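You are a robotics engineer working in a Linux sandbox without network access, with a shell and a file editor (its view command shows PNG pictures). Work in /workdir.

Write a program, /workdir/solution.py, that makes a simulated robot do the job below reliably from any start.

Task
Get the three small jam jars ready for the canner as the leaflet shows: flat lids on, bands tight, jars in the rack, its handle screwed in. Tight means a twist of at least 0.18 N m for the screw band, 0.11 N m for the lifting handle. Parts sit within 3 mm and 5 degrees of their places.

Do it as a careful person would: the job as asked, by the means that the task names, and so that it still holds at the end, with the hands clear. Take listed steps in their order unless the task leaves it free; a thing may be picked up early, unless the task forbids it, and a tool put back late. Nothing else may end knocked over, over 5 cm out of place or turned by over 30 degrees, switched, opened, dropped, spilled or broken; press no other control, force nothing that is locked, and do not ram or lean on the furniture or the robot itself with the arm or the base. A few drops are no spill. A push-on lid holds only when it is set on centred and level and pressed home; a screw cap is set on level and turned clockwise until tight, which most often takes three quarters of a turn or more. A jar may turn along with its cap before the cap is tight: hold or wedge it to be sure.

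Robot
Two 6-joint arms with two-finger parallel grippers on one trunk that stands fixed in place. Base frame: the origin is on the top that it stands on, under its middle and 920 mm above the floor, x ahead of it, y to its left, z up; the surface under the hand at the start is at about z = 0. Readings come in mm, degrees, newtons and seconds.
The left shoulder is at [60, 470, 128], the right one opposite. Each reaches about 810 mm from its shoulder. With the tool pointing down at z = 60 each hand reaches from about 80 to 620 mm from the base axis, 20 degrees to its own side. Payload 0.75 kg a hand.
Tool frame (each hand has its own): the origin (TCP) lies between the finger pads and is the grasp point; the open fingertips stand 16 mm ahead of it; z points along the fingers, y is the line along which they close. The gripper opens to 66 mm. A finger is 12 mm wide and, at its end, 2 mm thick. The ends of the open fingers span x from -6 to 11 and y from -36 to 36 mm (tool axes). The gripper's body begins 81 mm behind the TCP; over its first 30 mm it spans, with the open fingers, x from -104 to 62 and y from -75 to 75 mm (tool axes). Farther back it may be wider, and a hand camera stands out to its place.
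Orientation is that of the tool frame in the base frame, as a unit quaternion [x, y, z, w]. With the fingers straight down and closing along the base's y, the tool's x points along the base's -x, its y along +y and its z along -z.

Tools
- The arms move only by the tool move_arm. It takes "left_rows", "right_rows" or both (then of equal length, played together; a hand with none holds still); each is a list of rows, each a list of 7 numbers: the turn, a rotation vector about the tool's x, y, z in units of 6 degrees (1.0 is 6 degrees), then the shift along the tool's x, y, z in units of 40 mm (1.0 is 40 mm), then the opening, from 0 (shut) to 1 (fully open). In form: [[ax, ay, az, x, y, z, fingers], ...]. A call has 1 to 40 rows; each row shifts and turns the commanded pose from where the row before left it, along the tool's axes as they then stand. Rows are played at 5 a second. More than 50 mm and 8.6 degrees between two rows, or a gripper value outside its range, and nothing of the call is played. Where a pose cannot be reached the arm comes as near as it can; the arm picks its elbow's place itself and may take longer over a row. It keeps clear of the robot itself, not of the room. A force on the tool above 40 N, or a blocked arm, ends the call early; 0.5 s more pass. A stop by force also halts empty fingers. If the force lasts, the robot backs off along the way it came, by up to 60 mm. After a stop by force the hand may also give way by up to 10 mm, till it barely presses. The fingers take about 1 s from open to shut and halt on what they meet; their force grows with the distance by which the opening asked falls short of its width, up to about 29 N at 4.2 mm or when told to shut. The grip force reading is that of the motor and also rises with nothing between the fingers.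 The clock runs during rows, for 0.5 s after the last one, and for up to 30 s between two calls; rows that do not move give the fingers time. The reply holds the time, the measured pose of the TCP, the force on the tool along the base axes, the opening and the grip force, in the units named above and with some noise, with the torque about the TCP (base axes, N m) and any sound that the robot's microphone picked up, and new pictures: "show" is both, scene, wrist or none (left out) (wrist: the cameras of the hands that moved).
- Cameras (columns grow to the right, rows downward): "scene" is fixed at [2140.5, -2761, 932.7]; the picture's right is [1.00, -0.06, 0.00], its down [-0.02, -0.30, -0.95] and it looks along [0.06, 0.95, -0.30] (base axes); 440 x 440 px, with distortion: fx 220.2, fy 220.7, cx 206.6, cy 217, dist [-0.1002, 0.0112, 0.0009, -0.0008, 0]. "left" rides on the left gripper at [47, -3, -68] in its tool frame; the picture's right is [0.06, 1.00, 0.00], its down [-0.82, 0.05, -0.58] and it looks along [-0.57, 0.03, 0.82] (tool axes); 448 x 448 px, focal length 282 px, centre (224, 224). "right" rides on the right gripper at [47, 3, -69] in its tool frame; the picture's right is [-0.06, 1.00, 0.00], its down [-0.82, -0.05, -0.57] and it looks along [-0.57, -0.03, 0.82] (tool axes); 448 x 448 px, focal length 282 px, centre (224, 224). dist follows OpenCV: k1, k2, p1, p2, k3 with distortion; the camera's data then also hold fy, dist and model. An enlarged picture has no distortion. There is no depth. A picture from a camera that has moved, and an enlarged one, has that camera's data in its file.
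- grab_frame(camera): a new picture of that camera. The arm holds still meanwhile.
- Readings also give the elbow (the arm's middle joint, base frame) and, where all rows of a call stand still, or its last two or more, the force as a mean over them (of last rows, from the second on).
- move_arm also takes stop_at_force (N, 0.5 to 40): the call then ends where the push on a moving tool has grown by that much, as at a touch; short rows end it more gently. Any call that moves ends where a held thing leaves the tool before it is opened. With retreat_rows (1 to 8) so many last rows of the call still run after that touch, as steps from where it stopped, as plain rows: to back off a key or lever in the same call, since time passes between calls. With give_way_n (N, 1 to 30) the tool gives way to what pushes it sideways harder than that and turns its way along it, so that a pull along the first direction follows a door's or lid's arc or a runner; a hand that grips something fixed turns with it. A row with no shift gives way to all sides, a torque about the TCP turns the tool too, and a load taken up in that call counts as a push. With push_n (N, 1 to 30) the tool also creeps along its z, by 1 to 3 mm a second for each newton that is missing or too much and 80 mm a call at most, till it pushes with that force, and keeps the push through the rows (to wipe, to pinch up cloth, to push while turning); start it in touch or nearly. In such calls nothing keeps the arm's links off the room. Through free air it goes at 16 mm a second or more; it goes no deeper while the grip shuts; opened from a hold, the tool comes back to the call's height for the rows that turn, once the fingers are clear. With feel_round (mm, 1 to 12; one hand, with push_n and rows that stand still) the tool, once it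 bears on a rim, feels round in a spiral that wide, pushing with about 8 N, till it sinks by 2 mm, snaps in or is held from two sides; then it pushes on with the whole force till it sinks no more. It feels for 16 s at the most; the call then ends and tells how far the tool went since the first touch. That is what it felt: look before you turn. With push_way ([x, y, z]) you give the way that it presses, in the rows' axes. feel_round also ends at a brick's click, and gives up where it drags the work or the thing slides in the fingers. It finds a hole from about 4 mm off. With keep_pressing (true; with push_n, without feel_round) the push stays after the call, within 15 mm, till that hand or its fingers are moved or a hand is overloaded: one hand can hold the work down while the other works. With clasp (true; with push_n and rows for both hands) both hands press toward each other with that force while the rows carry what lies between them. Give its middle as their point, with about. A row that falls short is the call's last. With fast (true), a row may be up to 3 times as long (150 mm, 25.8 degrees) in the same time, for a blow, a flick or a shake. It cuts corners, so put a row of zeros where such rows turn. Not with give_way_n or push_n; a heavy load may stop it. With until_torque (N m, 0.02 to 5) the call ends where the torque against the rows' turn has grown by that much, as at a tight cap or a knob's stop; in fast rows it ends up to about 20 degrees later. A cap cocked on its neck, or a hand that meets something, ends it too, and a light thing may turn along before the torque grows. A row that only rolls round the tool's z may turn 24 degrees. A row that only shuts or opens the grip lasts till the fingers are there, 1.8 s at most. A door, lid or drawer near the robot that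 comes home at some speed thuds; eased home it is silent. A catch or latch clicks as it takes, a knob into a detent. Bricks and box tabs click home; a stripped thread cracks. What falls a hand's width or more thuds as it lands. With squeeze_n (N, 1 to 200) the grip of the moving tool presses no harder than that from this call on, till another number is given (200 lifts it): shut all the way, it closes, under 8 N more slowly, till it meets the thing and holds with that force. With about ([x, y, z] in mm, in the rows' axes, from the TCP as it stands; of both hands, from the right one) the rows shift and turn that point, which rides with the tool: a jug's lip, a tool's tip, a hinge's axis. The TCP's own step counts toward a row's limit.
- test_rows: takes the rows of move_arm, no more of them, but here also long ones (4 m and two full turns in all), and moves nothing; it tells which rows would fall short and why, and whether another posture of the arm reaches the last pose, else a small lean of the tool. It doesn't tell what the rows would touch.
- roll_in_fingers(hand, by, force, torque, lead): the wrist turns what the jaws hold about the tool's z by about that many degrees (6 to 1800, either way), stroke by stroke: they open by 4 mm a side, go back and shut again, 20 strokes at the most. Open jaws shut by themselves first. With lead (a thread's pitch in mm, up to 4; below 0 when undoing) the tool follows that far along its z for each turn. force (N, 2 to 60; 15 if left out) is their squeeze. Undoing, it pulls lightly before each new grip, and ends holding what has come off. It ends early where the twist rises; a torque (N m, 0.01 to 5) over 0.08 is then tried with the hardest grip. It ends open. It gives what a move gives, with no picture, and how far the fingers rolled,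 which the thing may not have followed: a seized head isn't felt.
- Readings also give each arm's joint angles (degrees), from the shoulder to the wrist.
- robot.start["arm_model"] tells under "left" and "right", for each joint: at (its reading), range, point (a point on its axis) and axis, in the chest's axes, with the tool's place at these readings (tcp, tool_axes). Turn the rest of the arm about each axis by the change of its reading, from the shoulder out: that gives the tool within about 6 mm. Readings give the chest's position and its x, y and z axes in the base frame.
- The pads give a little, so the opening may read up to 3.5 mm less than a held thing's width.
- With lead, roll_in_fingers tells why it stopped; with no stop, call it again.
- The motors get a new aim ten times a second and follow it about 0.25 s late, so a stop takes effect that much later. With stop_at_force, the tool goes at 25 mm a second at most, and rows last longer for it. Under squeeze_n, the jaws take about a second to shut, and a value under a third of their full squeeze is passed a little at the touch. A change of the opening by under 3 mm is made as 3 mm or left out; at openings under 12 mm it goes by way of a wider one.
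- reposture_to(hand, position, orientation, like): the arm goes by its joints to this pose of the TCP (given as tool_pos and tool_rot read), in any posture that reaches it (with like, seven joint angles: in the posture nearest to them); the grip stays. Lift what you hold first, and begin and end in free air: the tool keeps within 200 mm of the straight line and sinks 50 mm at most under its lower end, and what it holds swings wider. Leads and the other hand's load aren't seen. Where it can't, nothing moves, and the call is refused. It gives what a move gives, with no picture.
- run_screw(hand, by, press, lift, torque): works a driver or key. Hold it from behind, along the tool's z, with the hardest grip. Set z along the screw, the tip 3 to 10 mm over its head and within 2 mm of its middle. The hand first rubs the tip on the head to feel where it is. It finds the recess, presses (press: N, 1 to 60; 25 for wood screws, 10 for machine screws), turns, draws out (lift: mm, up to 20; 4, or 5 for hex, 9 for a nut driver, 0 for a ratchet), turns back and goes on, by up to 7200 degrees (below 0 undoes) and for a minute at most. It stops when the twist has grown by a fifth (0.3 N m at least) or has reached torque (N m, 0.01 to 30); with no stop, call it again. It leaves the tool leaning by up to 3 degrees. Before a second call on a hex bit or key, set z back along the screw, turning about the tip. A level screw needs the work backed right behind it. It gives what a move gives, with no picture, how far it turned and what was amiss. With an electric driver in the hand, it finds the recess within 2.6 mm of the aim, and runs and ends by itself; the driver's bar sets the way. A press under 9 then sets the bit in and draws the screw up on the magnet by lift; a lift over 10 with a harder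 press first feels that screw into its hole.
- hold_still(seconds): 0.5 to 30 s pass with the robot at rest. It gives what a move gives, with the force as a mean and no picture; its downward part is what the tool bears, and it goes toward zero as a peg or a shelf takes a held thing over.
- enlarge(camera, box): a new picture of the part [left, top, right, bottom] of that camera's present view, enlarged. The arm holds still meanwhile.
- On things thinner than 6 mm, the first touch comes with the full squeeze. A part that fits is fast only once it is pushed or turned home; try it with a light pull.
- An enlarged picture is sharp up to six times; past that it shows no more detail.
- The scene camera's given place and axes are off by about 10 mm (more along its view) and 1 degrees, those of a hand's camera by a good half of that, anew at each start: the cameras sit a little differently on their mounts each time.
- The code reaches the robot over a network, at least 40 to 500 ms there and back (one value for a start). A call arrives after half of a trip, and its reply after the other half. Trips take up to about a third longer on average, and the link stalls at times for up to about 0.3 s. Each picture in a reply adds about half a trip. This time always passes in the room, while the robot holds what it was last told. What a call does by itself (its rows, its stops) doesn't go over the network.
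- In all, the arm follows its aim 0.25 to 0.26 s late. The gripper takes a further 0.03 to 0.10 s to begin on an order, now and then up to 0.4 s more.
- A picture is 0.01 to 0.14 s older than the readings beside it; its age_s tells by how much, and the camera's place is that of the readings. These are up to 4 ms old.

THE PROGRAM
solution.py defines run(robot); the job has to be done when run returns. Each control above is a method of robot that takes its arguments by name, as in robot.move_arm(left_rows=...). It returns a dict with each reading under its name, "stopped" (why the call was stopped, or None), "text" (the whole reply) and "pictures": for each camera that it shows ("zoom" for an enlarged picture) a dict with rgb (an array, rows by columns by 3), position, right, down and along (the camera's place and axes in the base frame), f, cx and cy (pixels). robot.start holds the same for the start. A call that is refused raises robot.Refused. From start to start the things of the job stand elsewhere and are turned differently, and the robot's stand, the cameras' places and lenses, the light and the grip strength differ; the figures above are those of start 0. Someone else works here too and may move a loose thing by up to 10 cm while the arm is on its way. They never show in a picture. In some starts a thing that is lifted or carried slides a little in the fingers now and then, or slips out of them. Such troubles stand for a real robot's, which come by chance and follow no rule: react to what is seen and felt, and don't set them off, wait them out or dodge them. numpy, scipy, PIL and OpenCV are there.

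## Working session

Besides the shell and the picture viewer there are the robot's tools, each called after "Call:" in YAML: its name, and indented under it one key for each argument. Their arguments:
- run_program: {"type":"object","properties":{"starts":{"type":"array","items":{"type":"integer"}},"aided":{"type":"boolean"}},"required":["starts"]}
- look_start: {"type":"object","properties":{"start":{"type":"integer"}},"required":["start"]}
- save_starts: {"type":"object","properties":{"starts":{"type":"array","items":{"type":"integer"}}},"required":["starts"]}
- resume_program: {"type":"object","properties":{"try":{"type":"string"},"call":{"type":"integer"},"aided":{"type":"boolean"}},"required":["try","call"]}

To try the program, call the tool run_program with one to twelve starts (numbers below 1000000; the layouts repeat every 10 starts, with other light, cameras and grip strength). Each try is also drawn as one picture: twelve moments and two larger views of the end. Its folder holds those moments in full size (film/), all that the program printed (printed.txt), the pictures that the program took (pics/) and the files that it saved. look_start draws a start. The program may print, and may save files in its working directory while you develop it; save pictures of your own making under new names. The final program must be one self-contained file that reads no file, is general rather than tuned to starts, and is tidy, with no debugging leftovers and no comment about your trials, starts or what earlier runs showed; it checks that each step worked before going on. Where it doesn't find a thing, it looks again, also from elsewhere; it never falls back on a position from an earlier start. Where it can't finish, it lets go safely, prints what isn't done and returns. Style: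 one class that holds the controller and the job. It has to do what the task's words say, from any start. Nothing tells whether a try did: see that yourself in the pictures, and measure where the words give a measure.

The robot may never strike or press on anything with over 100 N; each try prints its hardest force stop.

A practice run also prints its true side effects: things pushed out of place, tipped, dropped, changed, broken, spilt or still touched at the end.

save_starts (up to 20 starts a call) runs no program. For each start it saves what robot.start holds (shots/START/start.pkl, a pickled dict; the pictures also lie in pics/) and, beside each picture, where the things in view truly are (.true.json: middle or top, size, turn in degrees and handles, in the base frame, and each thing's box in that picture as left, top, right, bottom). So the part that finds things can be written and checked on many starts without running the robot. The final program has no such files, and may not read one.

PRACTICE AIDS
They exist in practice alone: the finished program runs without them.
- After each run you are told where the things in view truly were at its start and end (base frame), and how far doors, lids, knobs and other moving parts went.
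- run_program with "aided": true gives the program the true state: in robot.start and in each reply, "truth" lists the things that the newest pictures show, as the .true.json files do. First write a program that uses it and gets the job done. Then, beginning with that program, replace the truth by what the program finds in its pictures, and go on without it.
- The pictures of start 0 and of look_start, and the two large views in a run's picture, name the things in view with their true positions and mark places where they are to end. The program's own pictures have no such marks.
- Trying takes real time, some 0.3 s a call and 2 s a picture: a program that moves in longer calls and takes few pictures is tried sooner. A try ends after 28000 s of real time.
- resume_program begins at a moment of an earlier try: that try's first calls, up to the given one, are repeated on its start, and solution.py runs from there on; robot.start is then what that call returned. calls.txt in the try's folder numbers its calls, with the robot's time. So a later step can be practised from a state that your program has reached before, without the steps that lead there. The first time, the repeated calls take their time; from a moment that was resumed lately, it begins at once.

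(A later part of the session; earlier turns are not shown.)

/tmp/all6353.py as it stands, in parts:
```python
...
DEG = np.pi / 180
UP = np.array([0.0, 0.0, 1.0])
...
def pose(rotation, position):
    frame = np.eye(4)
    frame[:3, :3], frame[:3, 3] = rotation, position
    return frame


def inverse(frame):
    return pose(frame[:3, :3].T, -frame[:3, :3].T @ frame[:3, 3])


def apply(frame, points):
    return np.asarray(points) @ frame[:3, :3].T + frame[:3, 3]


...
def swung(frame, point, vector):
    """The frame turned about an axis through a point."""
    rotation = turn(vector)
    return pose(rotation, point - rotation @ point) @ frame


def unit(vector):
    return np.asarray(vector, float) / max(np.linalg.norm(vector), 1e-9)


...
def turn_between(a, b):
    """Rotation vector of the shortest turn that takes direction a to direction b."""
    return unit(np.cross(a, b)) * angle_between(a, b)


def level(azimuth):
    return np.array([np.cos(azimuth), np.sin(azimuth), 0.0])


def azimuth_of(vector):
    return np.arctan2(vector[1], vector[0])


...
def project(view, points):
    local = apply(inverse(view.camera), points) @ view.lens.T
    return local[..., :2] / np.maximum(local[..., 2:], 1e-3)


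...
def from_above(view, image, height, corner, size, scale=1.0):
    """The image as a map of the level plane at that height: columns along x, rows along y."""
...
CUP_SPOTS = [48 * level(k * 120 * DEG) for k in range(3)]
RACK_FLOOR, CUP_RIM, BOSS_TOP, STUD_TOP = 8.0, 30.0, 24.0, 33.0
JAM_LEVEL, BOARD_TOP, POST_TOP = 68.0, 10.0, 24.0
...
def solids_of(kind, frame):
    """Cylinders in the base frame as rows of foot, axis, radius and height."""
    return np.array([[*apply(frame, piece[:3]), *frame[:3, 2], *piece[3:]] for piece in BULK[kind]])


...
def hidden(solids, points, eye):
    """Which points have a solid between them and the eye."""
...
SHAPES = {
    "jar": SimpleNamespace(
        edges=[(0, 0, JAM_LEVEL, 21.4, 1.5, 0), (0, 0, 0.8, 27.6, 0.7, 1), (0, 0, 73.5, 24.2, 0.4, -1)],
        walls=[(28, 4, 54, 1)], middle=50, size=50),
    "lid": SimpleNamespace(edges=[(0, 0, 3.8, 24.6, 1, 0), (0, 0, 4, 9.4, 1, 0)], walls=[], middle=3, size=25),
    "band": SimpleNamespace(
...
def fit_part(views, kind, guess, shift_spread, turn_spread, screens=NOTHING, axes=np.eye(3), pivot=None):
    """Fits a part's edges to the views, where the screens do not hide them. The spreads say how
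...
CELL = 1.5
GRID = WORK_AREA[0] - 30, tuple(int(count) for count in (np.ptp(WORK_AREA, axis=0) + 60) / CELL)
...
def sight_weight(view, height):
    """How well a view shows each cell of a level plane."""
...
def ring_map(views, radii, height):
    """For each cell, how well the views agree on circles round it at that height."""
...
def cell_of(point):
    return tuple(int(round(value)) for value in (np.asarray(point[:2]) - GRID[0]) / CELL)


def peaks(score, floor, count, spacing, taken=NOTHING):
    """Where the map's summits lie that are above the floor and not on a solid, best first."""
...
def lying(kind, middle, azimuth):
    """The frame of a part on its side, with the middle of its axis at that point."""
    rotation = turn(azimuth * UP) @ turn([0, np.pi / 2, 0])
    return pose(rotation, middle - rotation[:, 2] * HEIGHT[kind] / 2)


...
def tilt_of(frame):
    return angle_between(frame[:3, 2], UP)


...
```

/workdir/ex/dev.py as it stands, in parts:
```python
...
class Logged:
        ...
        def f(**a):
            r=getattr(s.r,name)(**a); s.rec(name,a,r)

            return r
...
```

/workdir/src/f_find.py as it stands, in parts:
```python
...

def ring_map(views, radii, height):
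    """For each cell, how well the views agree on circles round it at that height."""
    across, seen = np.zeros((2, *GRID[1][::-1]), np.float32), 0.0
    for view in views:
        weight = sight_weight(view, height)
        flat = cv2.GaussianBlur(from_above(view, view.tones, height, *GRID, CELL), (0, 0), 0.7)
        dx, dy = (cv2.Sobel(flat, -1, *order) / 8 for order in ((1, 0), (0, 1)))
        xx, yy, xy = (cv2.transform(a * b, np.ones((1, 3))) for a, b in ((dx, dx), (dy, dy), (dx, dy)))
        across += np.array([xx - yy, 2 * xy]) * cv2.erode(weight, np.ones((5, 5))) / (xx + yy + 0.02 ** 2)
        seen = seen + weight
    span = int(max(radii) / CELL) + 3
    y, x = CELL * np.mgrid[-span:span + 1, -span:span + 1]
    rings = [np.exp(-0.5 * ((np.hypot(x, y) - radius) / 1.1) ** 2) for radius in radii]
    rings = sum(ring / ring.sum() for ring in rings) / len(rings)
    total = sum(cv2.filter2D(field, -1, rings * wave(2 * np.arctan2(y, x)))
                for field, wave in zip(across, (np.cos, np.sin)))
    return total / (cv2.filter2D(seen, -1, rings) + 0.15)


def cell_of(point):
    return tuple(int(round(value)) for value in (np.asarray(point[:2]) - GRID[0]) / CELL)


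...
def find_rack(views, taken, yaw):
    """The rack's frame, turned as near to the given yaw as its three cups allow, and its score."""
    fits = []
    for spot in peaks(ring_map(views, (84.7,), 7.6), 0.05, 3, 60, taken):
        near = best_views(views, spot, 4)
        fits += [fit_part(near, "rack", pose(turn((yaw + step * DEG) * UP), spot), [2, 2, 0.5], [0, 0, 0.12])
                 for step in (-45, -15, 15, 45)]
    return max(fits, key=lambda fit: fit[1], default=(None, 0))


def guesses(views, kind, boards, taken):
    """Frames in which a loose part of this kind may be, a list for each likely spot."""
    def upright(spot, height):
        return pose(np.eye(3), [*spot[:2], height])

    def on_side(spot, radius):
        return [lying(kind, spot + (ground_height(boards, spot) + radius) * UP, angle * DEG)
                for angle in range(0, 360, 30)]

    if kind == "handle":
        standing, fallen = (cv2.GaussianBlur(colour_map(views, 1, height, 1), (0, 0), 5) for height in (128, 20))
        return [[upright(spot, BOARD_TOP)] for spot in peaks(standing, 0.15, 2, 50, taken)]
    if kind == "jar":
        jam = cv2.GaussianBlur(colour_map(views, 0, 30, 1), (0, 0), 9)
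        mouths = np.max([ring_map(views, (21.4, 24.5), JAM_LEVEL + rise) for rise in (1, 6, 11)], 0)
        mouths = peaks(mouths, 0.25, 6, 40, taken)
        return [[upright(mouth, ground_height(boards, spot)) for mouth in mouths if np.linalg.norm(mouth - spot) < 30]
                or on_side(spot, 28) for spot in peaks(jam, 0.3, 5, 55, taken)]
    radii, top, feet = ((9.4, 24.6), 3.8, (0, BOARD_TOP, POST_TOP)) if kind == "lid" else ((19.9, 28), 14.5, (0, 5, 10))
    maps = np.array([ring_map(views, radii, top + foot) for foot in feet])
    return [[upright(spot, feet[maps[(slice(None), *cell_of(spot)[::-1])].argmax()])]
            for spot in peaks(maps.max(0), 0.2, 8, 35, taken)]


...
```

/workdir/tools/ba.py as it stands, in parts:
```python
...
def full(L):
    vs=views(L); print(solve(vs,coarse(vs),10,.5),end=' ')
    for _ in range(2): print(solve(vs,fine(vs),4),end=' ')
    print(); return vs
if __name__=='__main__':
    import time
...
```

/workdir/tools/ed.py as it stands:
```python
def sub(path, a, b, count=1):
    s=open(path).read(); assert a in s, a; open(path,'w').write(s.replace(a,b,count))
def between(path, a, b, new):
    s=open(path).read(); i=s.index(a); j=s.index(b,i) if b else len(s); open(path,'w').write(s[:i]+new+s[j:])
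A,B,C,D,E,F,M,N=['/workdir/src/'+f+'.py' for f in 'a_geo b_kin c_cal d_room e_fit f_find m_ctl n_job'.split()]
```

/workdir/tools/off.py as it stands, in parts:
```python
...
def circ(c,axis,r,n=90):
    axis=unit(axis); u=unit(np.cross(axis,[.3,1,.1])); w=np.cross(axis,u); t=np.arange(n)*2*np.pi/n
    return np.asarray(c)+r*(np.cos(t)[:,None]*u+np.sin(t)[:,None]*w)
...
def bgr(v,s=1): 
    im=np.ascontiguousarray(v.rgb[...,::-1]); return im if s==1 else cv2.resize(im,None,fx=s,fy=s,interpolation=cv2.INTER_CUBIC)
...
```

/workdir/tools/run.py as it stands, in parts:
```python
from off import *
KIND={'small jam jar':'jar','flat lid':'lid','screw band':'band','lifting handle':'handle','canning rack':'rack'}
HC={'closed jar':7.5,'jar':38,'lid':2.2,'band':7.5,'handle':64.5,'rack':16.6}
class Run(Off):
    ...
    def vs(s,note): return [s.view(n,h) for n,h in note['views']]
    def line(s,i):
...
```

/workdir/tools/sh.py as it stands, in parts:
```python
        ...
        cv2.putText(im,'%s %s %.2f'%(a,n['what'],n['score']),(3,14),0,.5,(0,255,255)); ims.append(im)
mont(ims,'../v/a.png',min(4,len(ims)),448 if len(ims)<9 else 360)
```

View /workdir/v/lid.png

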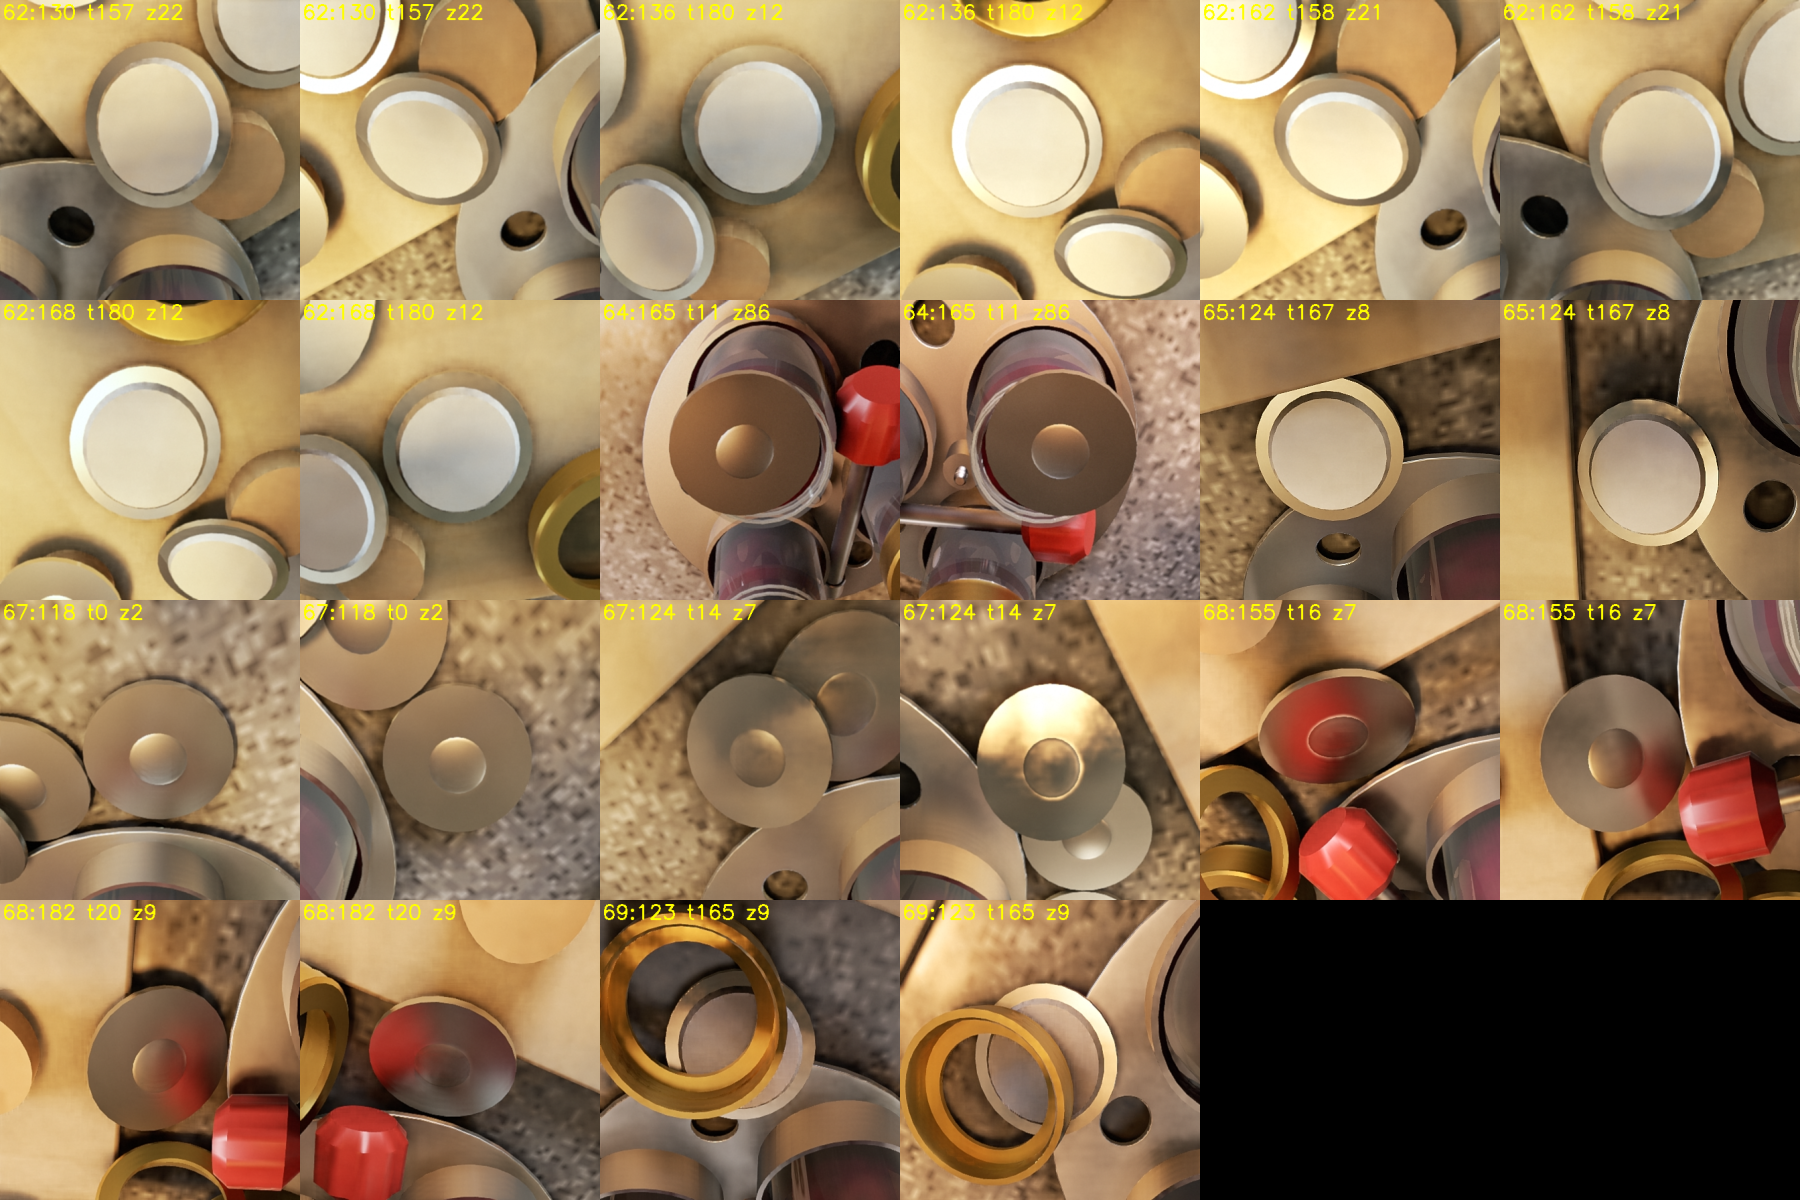

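View /workdir/v/band.png

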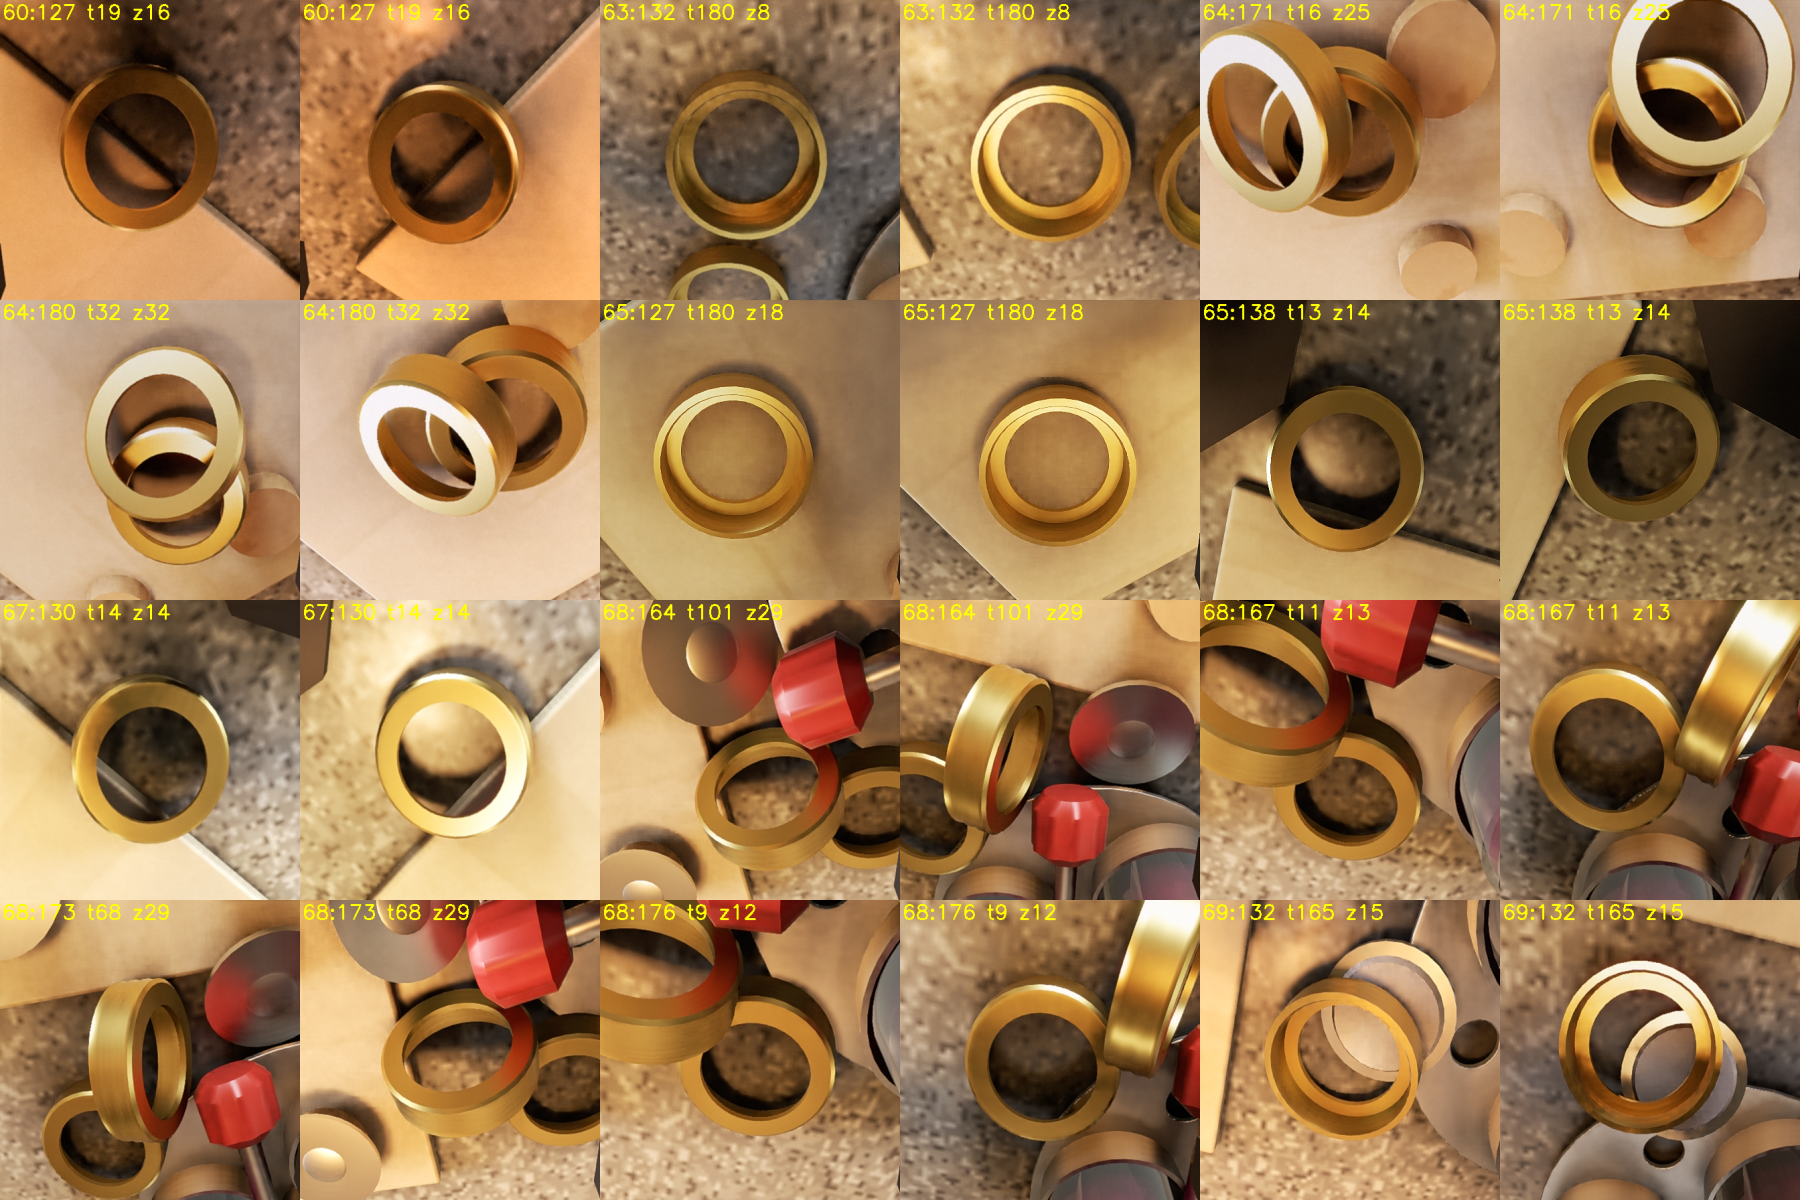

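View /workdir/v/handle.png

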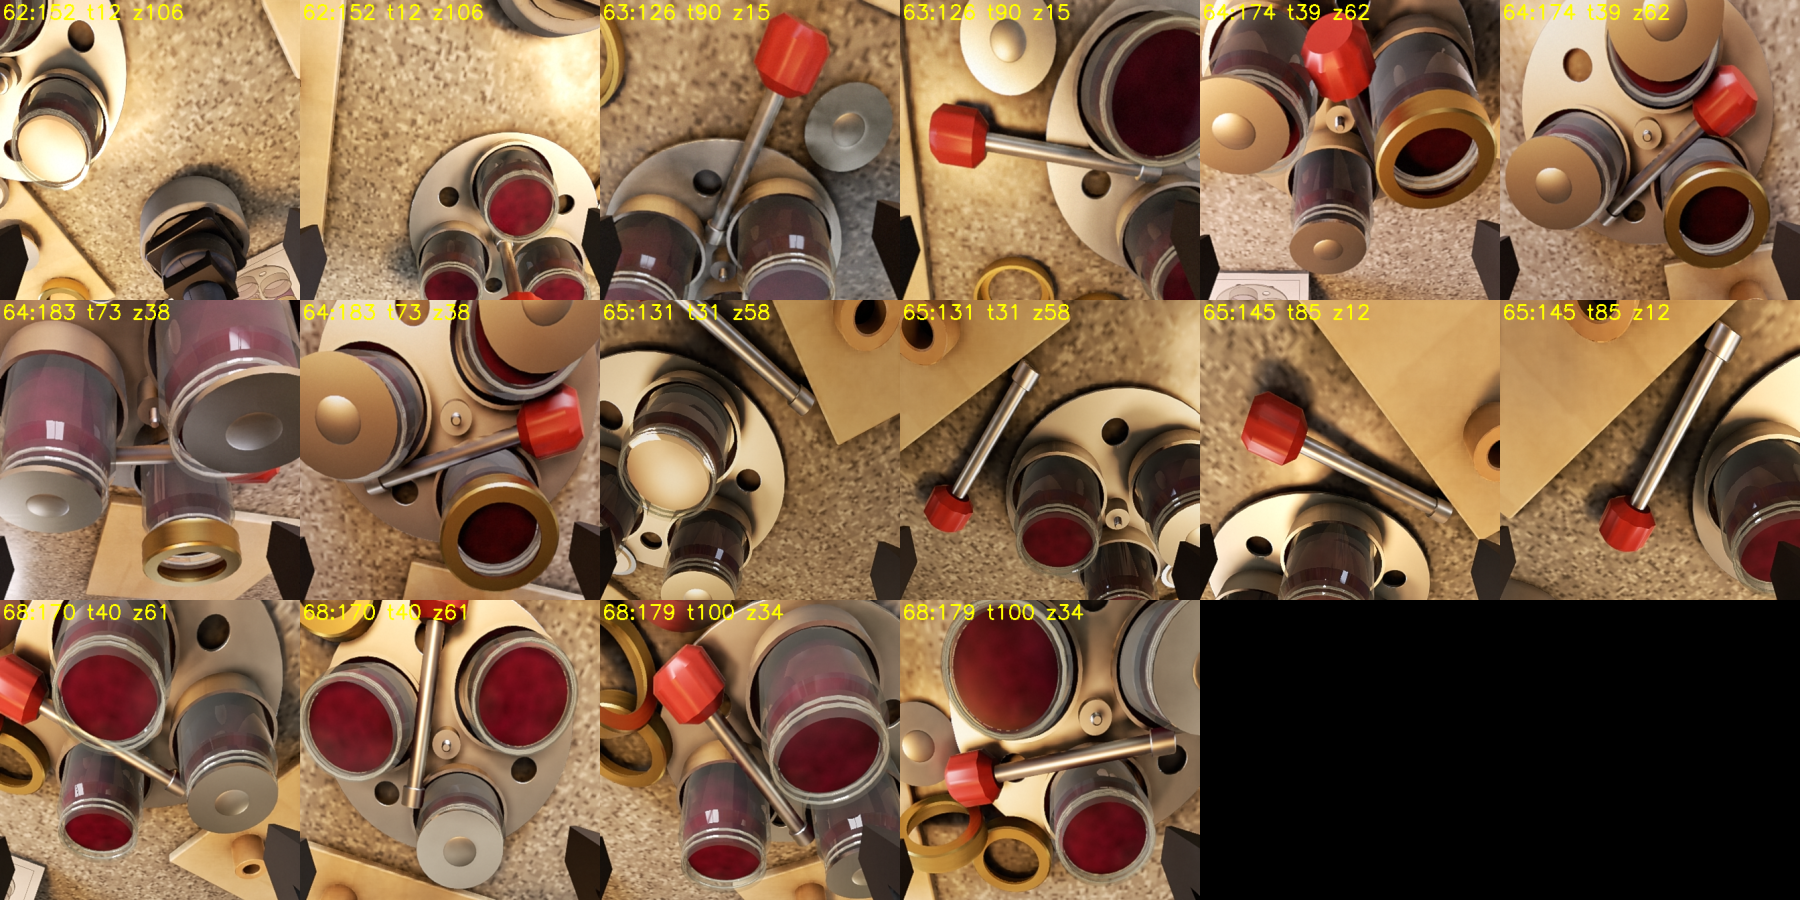

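```bash
cd /workdir/tools && cat > t_.py <<'E'
from run import *
def scan(vs,c,zs,rs):
    out=np.zeros((len(zs),len(rs)))
    for v in vs:
        t=cv2.GaussianBlur(v.tones,(0,0),0.8)
        for i,z in enumerate(zs):
            for j,r_ in enumerate(rs):
                a,b=[project(v,circ([*c,z],UP,r_+e,120))[None].astype(np.float32) for e in(-.25,.25)]
                g=np.linalg.norm(cv2.remap(t,a,None,1)-cv2.remap(t,b,None,1),axis=2); out[i,j]+=np.mean(g/(g+.06))
    return out/len(vs)
from scipy.ndimage import maximum_filter
flip=np.diag([1.,-1,-1])
for s,i,kind,H in ((62,136,'lid',4.5),(62,168,'lid',4.5),(63,132,'band',15),(65,127,'band',15)):
    r=Run('025_start%d'%s); n=r.N[i]; vs=r.vs(n); c=apply(inverse(r.G),n['extra']['centre']); g=0 if c[2]<9 else 10
    SHAPES['x']=SimpleNamespace(edges=[(0,0,2.7,24.6,1,0),(0,0,4.5,19,1,0)] if kind=='lid' else [(0,0,15,28.4,1,0),(0,0,15,26,1,0),(0,0,1,19.9,1,0)],walls=[],middle=3)
    F,sc=fit_part(vs,'x',pose(np.eye(3),[*c[:2],g]),[3,3,1],[0,0,0]); print(kind,F[:3,3],sc)
    zs=np.arange(g-1,g+H+2,.25); rs=np.arange(16,30,.1); o=scan(vs,F[:2,3],zs,rs); pk=np.argwhere((o==maximum_filter(o,(9,7)))&(o>.3))
    print('   ',[(round(zs[a]-g,2),round(rs[b],1),round(o[a,b],2)) for a,b in pk].__repr__().replace('np.float64',''))
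# handle profile
r=Run('025_start65'); n=r.N[145]; vs=r.vs(n); c=apply(inverse(r.G),n['extra']['centre']); best=[]
for az in range(0,360,15):
    best.append(fit_part(vs,'handle',lying('handle',c,az*DEG),[3,3,3],[.15,.15,0],axes=lying('handle',c,az*DEG)[:3,:3]))
F,sc=max(best,key=lambda f:f[1]); print(F[:3,3],F[:3,2],sc); ims=[]
for v in vs:
    e=apply(inverse(F),v.camera[:3,3]); u=level(azimuth_of(e)+np.pi/2); Z,X=np.meshgrid(np.arange(-10,140,.125),np.arange(-22,22,.125))
    P=apply(F,X[...,None]*u+Z[...,None]*UP); im=cv2.remap(bgr(v),project(v,P).astype(np.float32),None,cv2.INTER_CUBIC)
    for z in range(0,140,10): cv2.line(im,(int((z+10)*8),0),(int((z+10)*8),30),(0,255,0)); cv2.putText(im,str(z),(int((z+10)*8),45),0,.5,(0,255,0))
    for x in (-15,-10,-5,5,10,15): cv2.line(im,(0,int((x+22)*8)),(40,int((x+22)*8)),(0,255,0))
    print(e); ims.append(im)
cv2.imwrite('../v/a.png',np.vstack(ims))
E
python3 t_.py
```

```text
lid [154.71 174.45   9.96] 0.6276851671816778
    [((0.75), (25.4), (0.71)), ((1.75), (20.3), (0.8)), ((2.5), (24.7), (0.83)), ((4.5), (19.0), (0.74))]
lid [154.36 174.5   10.5 ] 0.5578336722036048
    [((3.25), (20.4), (0.81)), ((3.25), (24.6), (0.8)), ((5.25), (18.9), (0.73))]
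band [ 375.23 -166.16    0.31] 0.5754139968149883
    [((-1.0), (21.2), (0.6)), ((-1.0), (24.5), (0.57)), ((-1.0), (27.4), (0.63)), ((1.25), (29.6), (0.55)), ((2.5), (19.8), (0.91)), ((2.5), (25.3), (0.71)), ((2.75), (28.6), (0.63)), ((5.75), (23.8), (0.65)), ((6.5), (26.5), (0.6)), ((8.5), (29.4), (0.68)), ((8.75), (16.7), (0.59)), ((9.5), (19.4), (0.51)), ((9.5), (21.6), (0.64)), ((9.75), (24.8), (0.64)), ((11.25), (27.7), (0.7)), ((12.0), (29.9), (0.64)), ((12.5), (17.9), (0.48)), ((12.5), (20.0), (0.57)), ((13.5), (22.8), (0.52)), ((14.25), (18.9), (0.55)), ((14.75), (23.2), (0.52)), ((14.75), (26.1), (0.86)), ((15.0), (28.5), (0.85)), ((15.25), (16.6), (0.47)), ((15.25), (21.8), (0.51)), ((15.5), (18.3), (0.56)), ((16.75), (23.8), (0.5))]
band [ 311.82 -325.56    9.74] 0.4882891109110812
    [((-1.0), (26.9), (0.62)), ((-1.0), (28.0), (0.63)), ((-1.0), (29.8), (0.55)), ((1.0), (28.4), (0.62)), ((2.0), (20.0), (0.91)), ((2.5), (28.7), (0.63)), ((2.75), (25.0), (0.77)), ((5.0), (29.5), (0.57)), ((5.5), (23.4), (0.66)), ((5.5), (25.8), (0.57)), ((6.75), (26.3), (0.62)), ((8.0), (21.9), (0.59)), ((8.5), (29.8), (0.61)), ((9.25), (24.8), (0.66)), ((11.5), (27.9), (0.67)), ((12.0), (23.1), (0.52)), ((12.0), (25.1), (0.62)), ((12.0), (29.9), (0.58)), ((13.5), (18.4), (0.47)), ((14.0), (20.5), (0.46)), ((14.25), (26.3), (0.87)), ((14.5), (17.8), (0.46)), ((14.5), (28.6), (0.87)), ((15.0), (21.1), (0.46)), ((15.25), (19.7), (0.44)), ((16.25), (16.8), (0.45)), ((16.5), (18.8), (0.44)), ((16.75), (19.9), (0.45)), ((16.75), (21.7), (0.42)), ((16.75), (26.9), (0.61))]
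[271.18  39.95   9.07] [-0.95 -0.31  0.06] 0.79799706490897
[-196.88  -91.18  119.81]
[-205.54  -38.38   -2.1 ]
```

View /workdir/v/a.png

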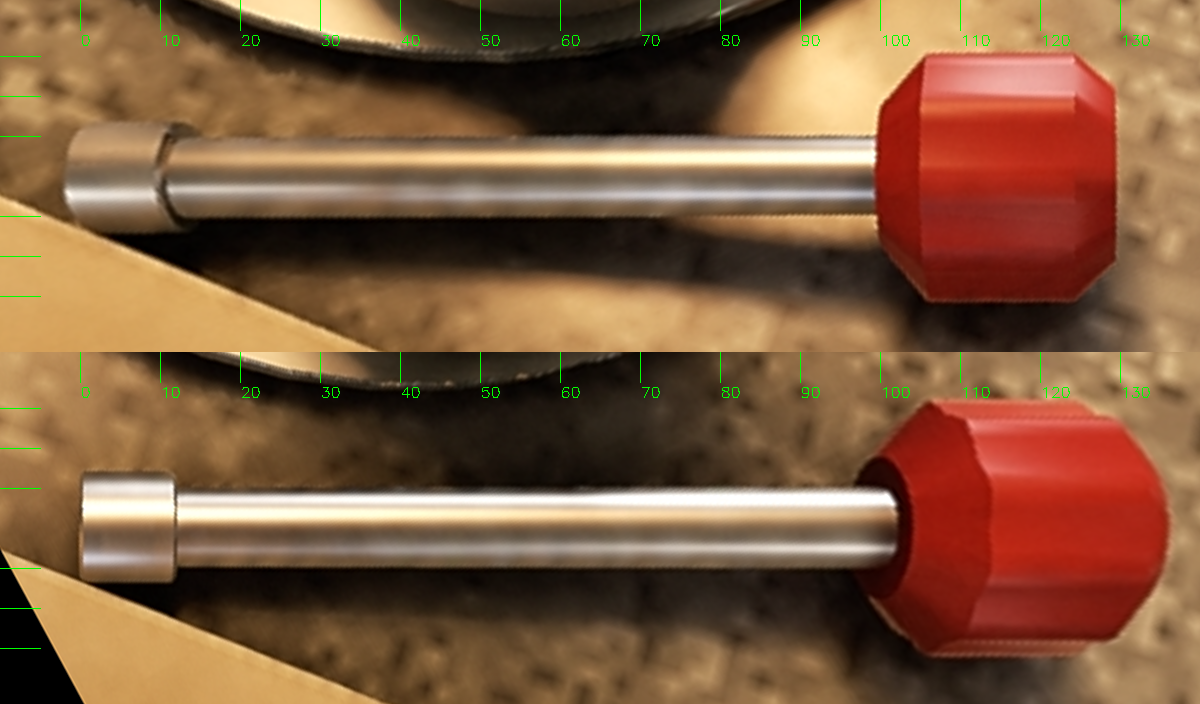

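```bash
cd /workdir/tools && cat > t_.py <<'E'
from ed import *
between(E,'# Edges as','def mask_out','''# Edges are circles as (x, y, z, radius, weight, seen). The two letters tell what is seen of one
# from over it and from under it: all, the near half, the far half, or nothing.
# Walls are (radius, low, high, weight). The middle is the height of what is seen best, the size
# a radius that takes in the edges.
SHAPES = {
    "jar": SimpleNamespace(
        edges=[(0, 0, JAM_LEVEL, 21.4, 1.5, "an"), (0, 0, 0.8, 27.6, 0.7, "na"), (0, 0, 73.5, 24.2, 0.4, "fn")],
        walls=[(28, 4, 54, 1)], middle=50, size=50),
    "lid": SimpleNamespace(
        edges=[(0, 0, 3.8, 24.6, 1, "a-"), (0, 0, 4, 9.4, 1, "a-"),
               (0, 0, 2, 24.6, 1, "-a"), (0, 0, 2, 20.3, 0.5, "-a"), (0, 0, 0, 19, 0.5, "-a")],
        walls=[], middle=3, size=25),
    "band": SimpleNamespace(
        edges=[(0, 0, 15, 19.9, 1.5, "a-"), (0, 0, 15, 26.9, 0.6, "a-"), (0, 0, 13.8, 28.4, 0.8, "an"),
               (0, 0, 0, 28.4, 0.7, "na"), (0, 0, 0, 26.2, 1, "-a"), (0, 0, 12.7, 19.9, 1.2, "-a")],
        walls=[(28.4, 2, 12, 1)], middle=10, size=30),
    "handle": SimpleNamespace(
        edges=[(0, 0, 129, 10.8, 1.5, "an"), (0, 0, 124, 15.6, 0.3, "an"), (0, 0, 105.5, 15.6, 0.3, "na"),
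               (0, 0, 0, 6.9, 1.2, "na"), (0, 0, 12, 6.9, 0.6, "nn")],
        walls=[(6.9, 1, 12, 1.5), (5, 20, 95, 1.2), (15.5, 106, 122, 0.4)], middle=90, size=60),
    "rack": SimpleNamespace(
        edges=[(0, 0, 7.6, 84.7, 0.7, "a-"), (0, 0, BOSS_TOP, 9, 1, "a-")]
        + [(*spot[:2], CUP_RIM, radius, 1, "a-") for spot in CUP_SPOTS for radius in (32, 34)]
        + [(*spot[:2], RACK_FLOOR, 29, 0.7, "f-") for spot in CUP_SPOTS]
        + [(*(-58 / 48 * spot[:2]), 7.6, 9.1, 1, "a-") for spot in CUP_SPOTS], walls=[], middle=20, size=88),
}
SHAPES["closed jar"] = SHAPES["band"]
NOTHING = np.zeros((0, 8))


def outline(kind, frame, eye):
    """Points on a part's visible edges, with the edges' directions and weights."""
    eye, rows = apply(inverse(frame), eye), []
    for x, y, z, radius, weight, seen in SHAPES[kind].edges:
        angles = np.linspace(0, 2 * np.pi, int(np.clip(2.4 * radius, 30, 90)), endpoint=False)
        outward = np.c_[np.cos(angles), np.sin(angles), 0 * angles]
        rim = [x, y, z] + radius * outward
        near = np.sum((eye - rim) * outward, 1) >= 0
        letter = seen[0] if eye[2] > z + 15 else seen[1] if eye[2] < z - 15 else "n"
        shown = near & (letter in "an") | ~near & (letter in "af")
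        rows.append(np.c_[rim, np.cross(UP, outward), np.full(len(rim), weight)][shown])
    for radius, low, high, weight in SHAPES[kind].walls:
        for side in (-1, 1) * int(np.hypot(*eye[:2]) > 1.3 * radius):
            angle = azimuth_of(eye) + side * np.arccos(radius / np.hypot(*eye[:2]))
            rows.append([[*(radius * level(angle) + z * UP), *UP, weight] for z in np.arange(low, high, 2.5)])
    rows = np.vstack(rows)
    if kind == "handle":
        rows = rows[(rows[:, 2] > 100) | ~hidden(solids_of(kind, np.eye(4))[-1:], rows[:, :3], eye)]
    return apply(frame, rows[:, :3]), rows[:, 3:6] @ frame[:3, :3].T, rows[:, 6]


''')
between(E,'def closer_fit',None,'''def aimed(kind, frame, axis):
    """The part's frame turned about its middle, so that its axis points that way."""
    middle = apply(frame, SHAPES[kind].middle * UP)
    if np.dot(frame[:3, 2], axis) < 0:
        frame = swung(frame, middle, np.pi * frame[:3, 0])
    return swung(frame, middle, turn_between(frame[:3, 2], axis))


def cone(tilt, count):
    return [UP * np.cos(tilt * DEG) + level(angle) * np.sin(tilt * DEG) for angle in np.arange(count) * 2 * np.pi / count]


def best_of(fits):
    return max(fits, key=lambda fit: fit[1])


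def closer_fit(views, kind, guess, screens, anyhow=False):
    """The best fit near the guess, or lying anyhow at that spot. A part is taken to be
    level, or to lie level, unless a tilt fits clearly better."""
    def fitted(axis, tilt, doubt, start=guess):
        start = aimed(kind, start, axis)
        frame, score = fit_part(views, kind, start, [3, 3, 3], [*tilt, 0], screens, slope_axes(start))
        return frame, score - doubt

    if kind == "rack":
        return fit_part(views, kind, guess, [3, 3, 1], [0.003, 0.003, 0.05], screens)
    axes = [guess[:3, 2]]
    if abs(guess[2, 2]) > 0.7 and kind != "handle":
        axes += [np.sign(guess[2, 2]) * axis for axis in cone(13, 5)]
    if anyhow:
        axes += [face * axis for face in (1, -1) for tilt, count in ((0, 1), (20, 6), (42, 10), (64, 14), (85, 16))
                 for axis in cone(tilt, count)]
    frame, score = best_of(fitted(axis, (0.1, 0.1), 0.03 + 0.03 * (axis @ guess[:3, 2] < 0.9)) for axis in axes)
    axis = frame[:3, 2]
    if abs(axis[2]) > 0.7:
        return best_of([(frame, score), fitted(np.sign(axis[2]) * UP, (0.003, 0.003), 0, frame)])
    return best_of([(frame, score), fitted(unit(axis * [1, 1, 0]), (0.003, 0.1), 0, frame)])


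def slope_axes(frame):
    """A level axis across the part, a second one across it, and its own axis, as columns."""
    across = level(azimuth_of(frame[:3, 2]) + np.pi / 2)
    return np.c_[across, np.cross(frame[:3, 2], across), frame[:3, 2]]


''')
E
python3 t_.py; cat > cl.py <<'E'
from run import *
import time
from multiprocessing import Pool
def job(s):
    r=Run('025_start%d'%s); out=[]; rng=np.random.default_rng(s)
    for i,n in enumerate(r.N):
        if n['what']!='close' or not n['views']: continue
        vs=r.vs(n); t=n['extra']; k=n['kind']
        tt=[u for u in r.L[n['n']].get('truth',[]) if u['name']==t['name'] and np.linalg.norm(np.subtract(u['centre'],t['centre']))<3]
        if not tt or k=='handle' and t['tilt']>10: continue
        t=tt[0]; c=apply(inverse(r.G),t['centre']); g=pose(np.eye(3),c-HC[k]*UP+rng.normal(size=3)*2.5); t0=time.time()
        F,sc=closer_fit(vs,k,g,n['screens'],True); dt=time.time()-t0
        e=apply(F,HC[k]*UP)-c; o={'lid':'band','band':'lid'}.get(k); so=closer_fit(vs,o,pose(np.eye(3),c-HC[o]*UP),n['screens'],True)[1] if o else 0
        if t['tilt']>5 or abs(tilt_of(F)/DEG-t['tilt'])>3 or so>.4 or sc<.5: out.append('%d:%d %s t%d fit t%.0f err%s %.2f other %.2f %.0fs'%(s,i,k,t['tilt'],tilt_of(F)/DEG,e.round(1),sc,so,dt))
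    return out
if __name__=='__main__':
    for o in Pool(2).map(job,(60,62,63,64,65,67,68,69),1): print(*o,sep='\n')
E
export OMP_NUM_THREADS=1 OPENBLAS_NUM_THREADS=1; time python3 cl.py
```

```text
60:127 band t19 fit t19 err[0.2 0.1 0.1] 0.59 other 0.34 8s
62:142 band t0 fit t0 err[-0.2  0.8 -0.4] 0.47 other 0.28 9s
62:159 handle t2 fit t2 err[-0.6  0.3  0.7] 0.50 other 0.00 7s
62:162 lid t158 fit t158 err[-0.   0.4  0.6] 0.53 other 0.25 7s
62:165 lid t0 fit t0 err[-0.6  0.8  1. ] 0.50 other 0.12 6s
62:168 lid t180 fit t180 err[-0.1  0.9  0.9] 0.60 other 0.24 6s
62:177 handle t2 fit t0 err[-0.2 -2.   0.4] 0.50 other 0.00 8s

64:171 band t16 fit t16 err[ 0.5 -0.5 -0.3] 0.54 other 0.27 9s
64:180 band t32 fit t33 err[-0.1 -0.4 -0.7] 0.63 other 0.30 11s
65:124 lid t167 fit t167 err[ 0.3 -0.1 -0.6] 0.62 other 0.26 5s
65:127 band t180 fit t180 err[ 0.4  0.5 -0.9] 0.69 other 0.33 9s
65:138 band t13 fit t13 err[-0.3  0.3 -0.4] 0.58 other 0.25 8s
67:121 lid t0 fit t2 err[0.3 0.4 0.9] 0.49 other 0.16 6s
67:124 lid t14 fit t14 err[ 0.3  0.5 -0. ] 0.67 other 0.16 6s
67:130 band t14 fit t13 err[0.4 0.2 0.1] 0.63 other 0.29 8s
68:173 band t68 fit t68 err[-0.1 -0.1  0.6] 0.56 other 0.27 10s
68:176 band t9 fit t9 err[ 0.5 -0.2  0.5] 0.57 other 0.27 8s
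68:182 lid t20 fit t20 err[-0.3  0.1  0.4] 0.65 other 0.19 5s
69:123 lid t165 fit t164 err[-0.1  0.5 -0.4] 0.55 other 0.25 5s
69:132 band t165 fit t165 err[-0.2 -0.2 -0.7] 0.64 other 0.34 8s
real	6m5.480s
user	10m34.174s
sys	0m9.539s
```

```bash
cd /workdir/tools && cat > t_.py <<'E'
from ed import *
between(F,'def ring_map(','def cell_of','''def ring_maps(views, patterns, height):
    """For each set of radii and each cell, how well the views agree on such circles round it at that height."""
    across, seen = np.zeros((2, *GRID[1][::-1]), np.float32), 0.0
    for view in views:
        weight = sight_weight(view, height)
        flat = cv2.GaussianBlur(from_above(view, view.tones, height, *GRID, CELL), (0, 0), 0.7)
        dx, dy = (cv2.Sobel(flat, -1, *order) / 8 for order in ((1, 0), (0, 1)))
        xx, yy, xy = (cv2.transform(a * b, np.ones((1, 3))) for a, b in ((dx, dx), (dy, dy), (dx, dy)))
        across += np.array([xx - yy, 2 * xy]) * cv2.erode(weight, np.ones((5, 5))) / (xx + yy + 0.02 ** 2)
        seen = seen + weight
    maps = []
    for radii in patterns:
        span = int(max(radii) / CELL) + 3
        y, x = CELL * np.mgrid[-span:span + 1, -span:span + 1]
        rings = [np.exp(-0.5 * ((np.hypot(x, y) - radius) / 1.1) ** 2) for radius in radii]
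        rings = sum(ring / ring.sum() for ring in rings) / len(rings)
        total = sum(cv2.filter2D(field, -1, rings * wave(2 * np.arctan2(y, x)))
                    for field, wave in zip(across, (np.cos, np.sin)))
        maps.append(total / (cv2.filter2D(seen, -1, rings) + 0.15))
    return np.array(maps)


''')
sub(F,'ring_map(views, (84.7,), 7.6)','ring_maps(views, [(84.7,)], 7.6)[0]')
sub(F,'ring_map(views, (21.4, 24.5), JAM_LEVEL + rise)','ring_maps(views, [(21.4, 24.5)], JAM_LEVEL + rise)[0]')
sub(F,'ring_map(views, radii, top + foot)','ring_maps(views, [radii], top + foot)[0]')
E
python3 t_.py; cat > gen.py <<'E'
from run import *
import time
from multiprocessing import Pool
def truths(r,n0):
    T=[]
    for d in r.L[n0:]:
        for t in d.get('truth',[]):
            if KIND.get(t['name']) in('lid','band','handle'):
                T=[u for u in T if u['name']!=t['name'] or np.linalg.norm(np.subtract(t['centre'],u['centre']))>(12 if t['name']!='lifting handle' else 999)]+[t]
    return T
def job(s):
    r=Run('025_start%d'%s); out=[]
    n=[n for n in r.N if n['what']=='survey'][0]; vs=r.vs(n); m=[n for n in r.N if n['what']=='ring'][0]; T=truths(r,n['views'][-1][0])
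    jars=np.vstack([solids_of(k,F) for k,F,p in n['parts'] if k=='jar']+[r.c.body])
    res={}
    for name,V in (('s',vs),('s+r',vs+r.vs(m))):
        H=(3,8,13,18,23,28,33); M=np.array([ring_maps(V,[(9.4,24.6),(19.5,24.6),(19.9,28),(27.4,)],h) for h in H])
        for kind,sl in (('lid',slice(0,2)),('band',slice(2,4))):
            m_=M[:,sl].max((0,1)); P=peaks(m_,0.05,25,25,jars-[0,0,0,0,0,0,14,0])
            for j,t in enumerate(T):
                if KIND[t['name']]!=kind or t['centre'][2]>60: continue
                c=apply(inverse(r.G),t['centre']); d=[np.linalg.norm((p-c)[:2]) for p in P]; k=int(np.argmin(d))
                res.setdefault(j,'%d %s z%d t%d R%d:'%(s,kind,c[2],t['tilt'],np.linalg.norm((c-n['parts'][0][1][:3,3])[:2]))); res[j]+=' | #%d %.2f d%.0f'%(k,m_[cell_of(P[k])[::-1]],d[k])
    return list(res.values())
if __name__=='__main__':
    for o in Pool(2).map(job,(60,63,64,65,67,68,69),1): print(*o,sep='\n')
E
export OMP_NUM_THREADS=1 OPENBLAS_NUM_THREADS=1; time python3 gen.py
```

```text
60 lid z2 t0 R198: | #6 0.45 d1 | #6 0.44 d1
60 lid z26 t0 R173: | #2 0.60 d1 | #2 0.58 d1
60 band z16 t19 R316: | #3 0.66 d1 | #2 0.66 d1
60 band z8 t0 R357: | #0 0.86 d1 | #0 0.86 d1
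60 band z8 t0 R322: | #1 0.74 d1 | #1 0.74 d1
63 lid z26 t0 R216: | #1 0.68 d1 | #1 0.68 d1
63 lid z2 t0 R116: | #5 0.59 d1 | #5 0.55 d1
63 lid z26 t0 R229: | #2 0.66 d1 | #2 0.66 d1
63 band z8 t180 R147: | #2 0.76 d1 | #1 0.77 d1
63 band z18 t0 R296: | #0 0.78 d0 | #0 0.78 d0
64 lid z26 t0 R237: | #1 0.58 d1 | #1 0.58 d1
64 band z32 t32 R241: | #0 0.66 d1 | #0 0.65 d1
64 band z25 t16 R215: | #2 0.45 d1 | #2 0.44 d1
65 lid z8 t167 R97: | #2 0.70 d2 | #3 0.65 d1
65 lid z12 t0 R143: | #6 0.53 d1 | #6 0.51 d1
65 band z18 t180 R258: | #0 0.79 d1 | #0 0.79 d1
65 band z14 t13 R303: | #2 0.68 d0 | #2 0.67 d0
65 band z8 t0 R159: | #1 0.73 d0 | #1 0.72 d0
67 lid z7 t14 R105: | #7 0.42 d3 | #8 0.41 d1
67 lid z2 t0 R112: | #8 0.39 d2 | #10 0.34 d2
67 lid z2 t0 R110: | #7 0.42 d31 | #8 0.41 d31
67 band z8 t0 R200: | #0 0.74 d1 | #0 0.73 d1
67 band z14 t14 R356: | #2 0.67 d2 | #2 0.67 d2
67 band z8 t0 R266: | #1 0.68 d1 | #1 0.68 d1
68 lid z7 t16 R95: | #4 0.52 d1 | #5 0.38 d1
68 lid z26 t0 R192: | #2 0.63 d0 | #1 0.63 d0
68 lid z9 t20 R108: | #4 0.52 d15 | #5 0.38 d15
68 band z29 t101 R109: | #18 0.25 d9 | #8 0.29 d28
68 band z13 t11 R97: | #2 0.60 d2 | #2 0.48 d3
68 band z18 t0 R270: | #0 0.85 d0 | #0 0.85 d0
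68 band z29 t68 R115: | #18 0.25 d7 | #8 0.29 d43
68 band z12 t9 R106: | #2 0.60 d12 | #2 0.48 d9
69 lid z9 t165 R90: | #5 0.55 d19 | #4 0.56 d20
69 lid z26 t0 R201: | #2 0.62 d0 | #2 0.61 d0
69 band z15 t165 R106: | #3 0.64 d2 | #3 0.63 d2
69 band z18 t0 R304: | #0 0.83 d1 | #0 0.83 d1
69 band z8 t0 R387: | #1 0.82 d0 | #1 0.82 d0
real	0m35.574s
user	1m2.887s
sys	0m1.715s
```

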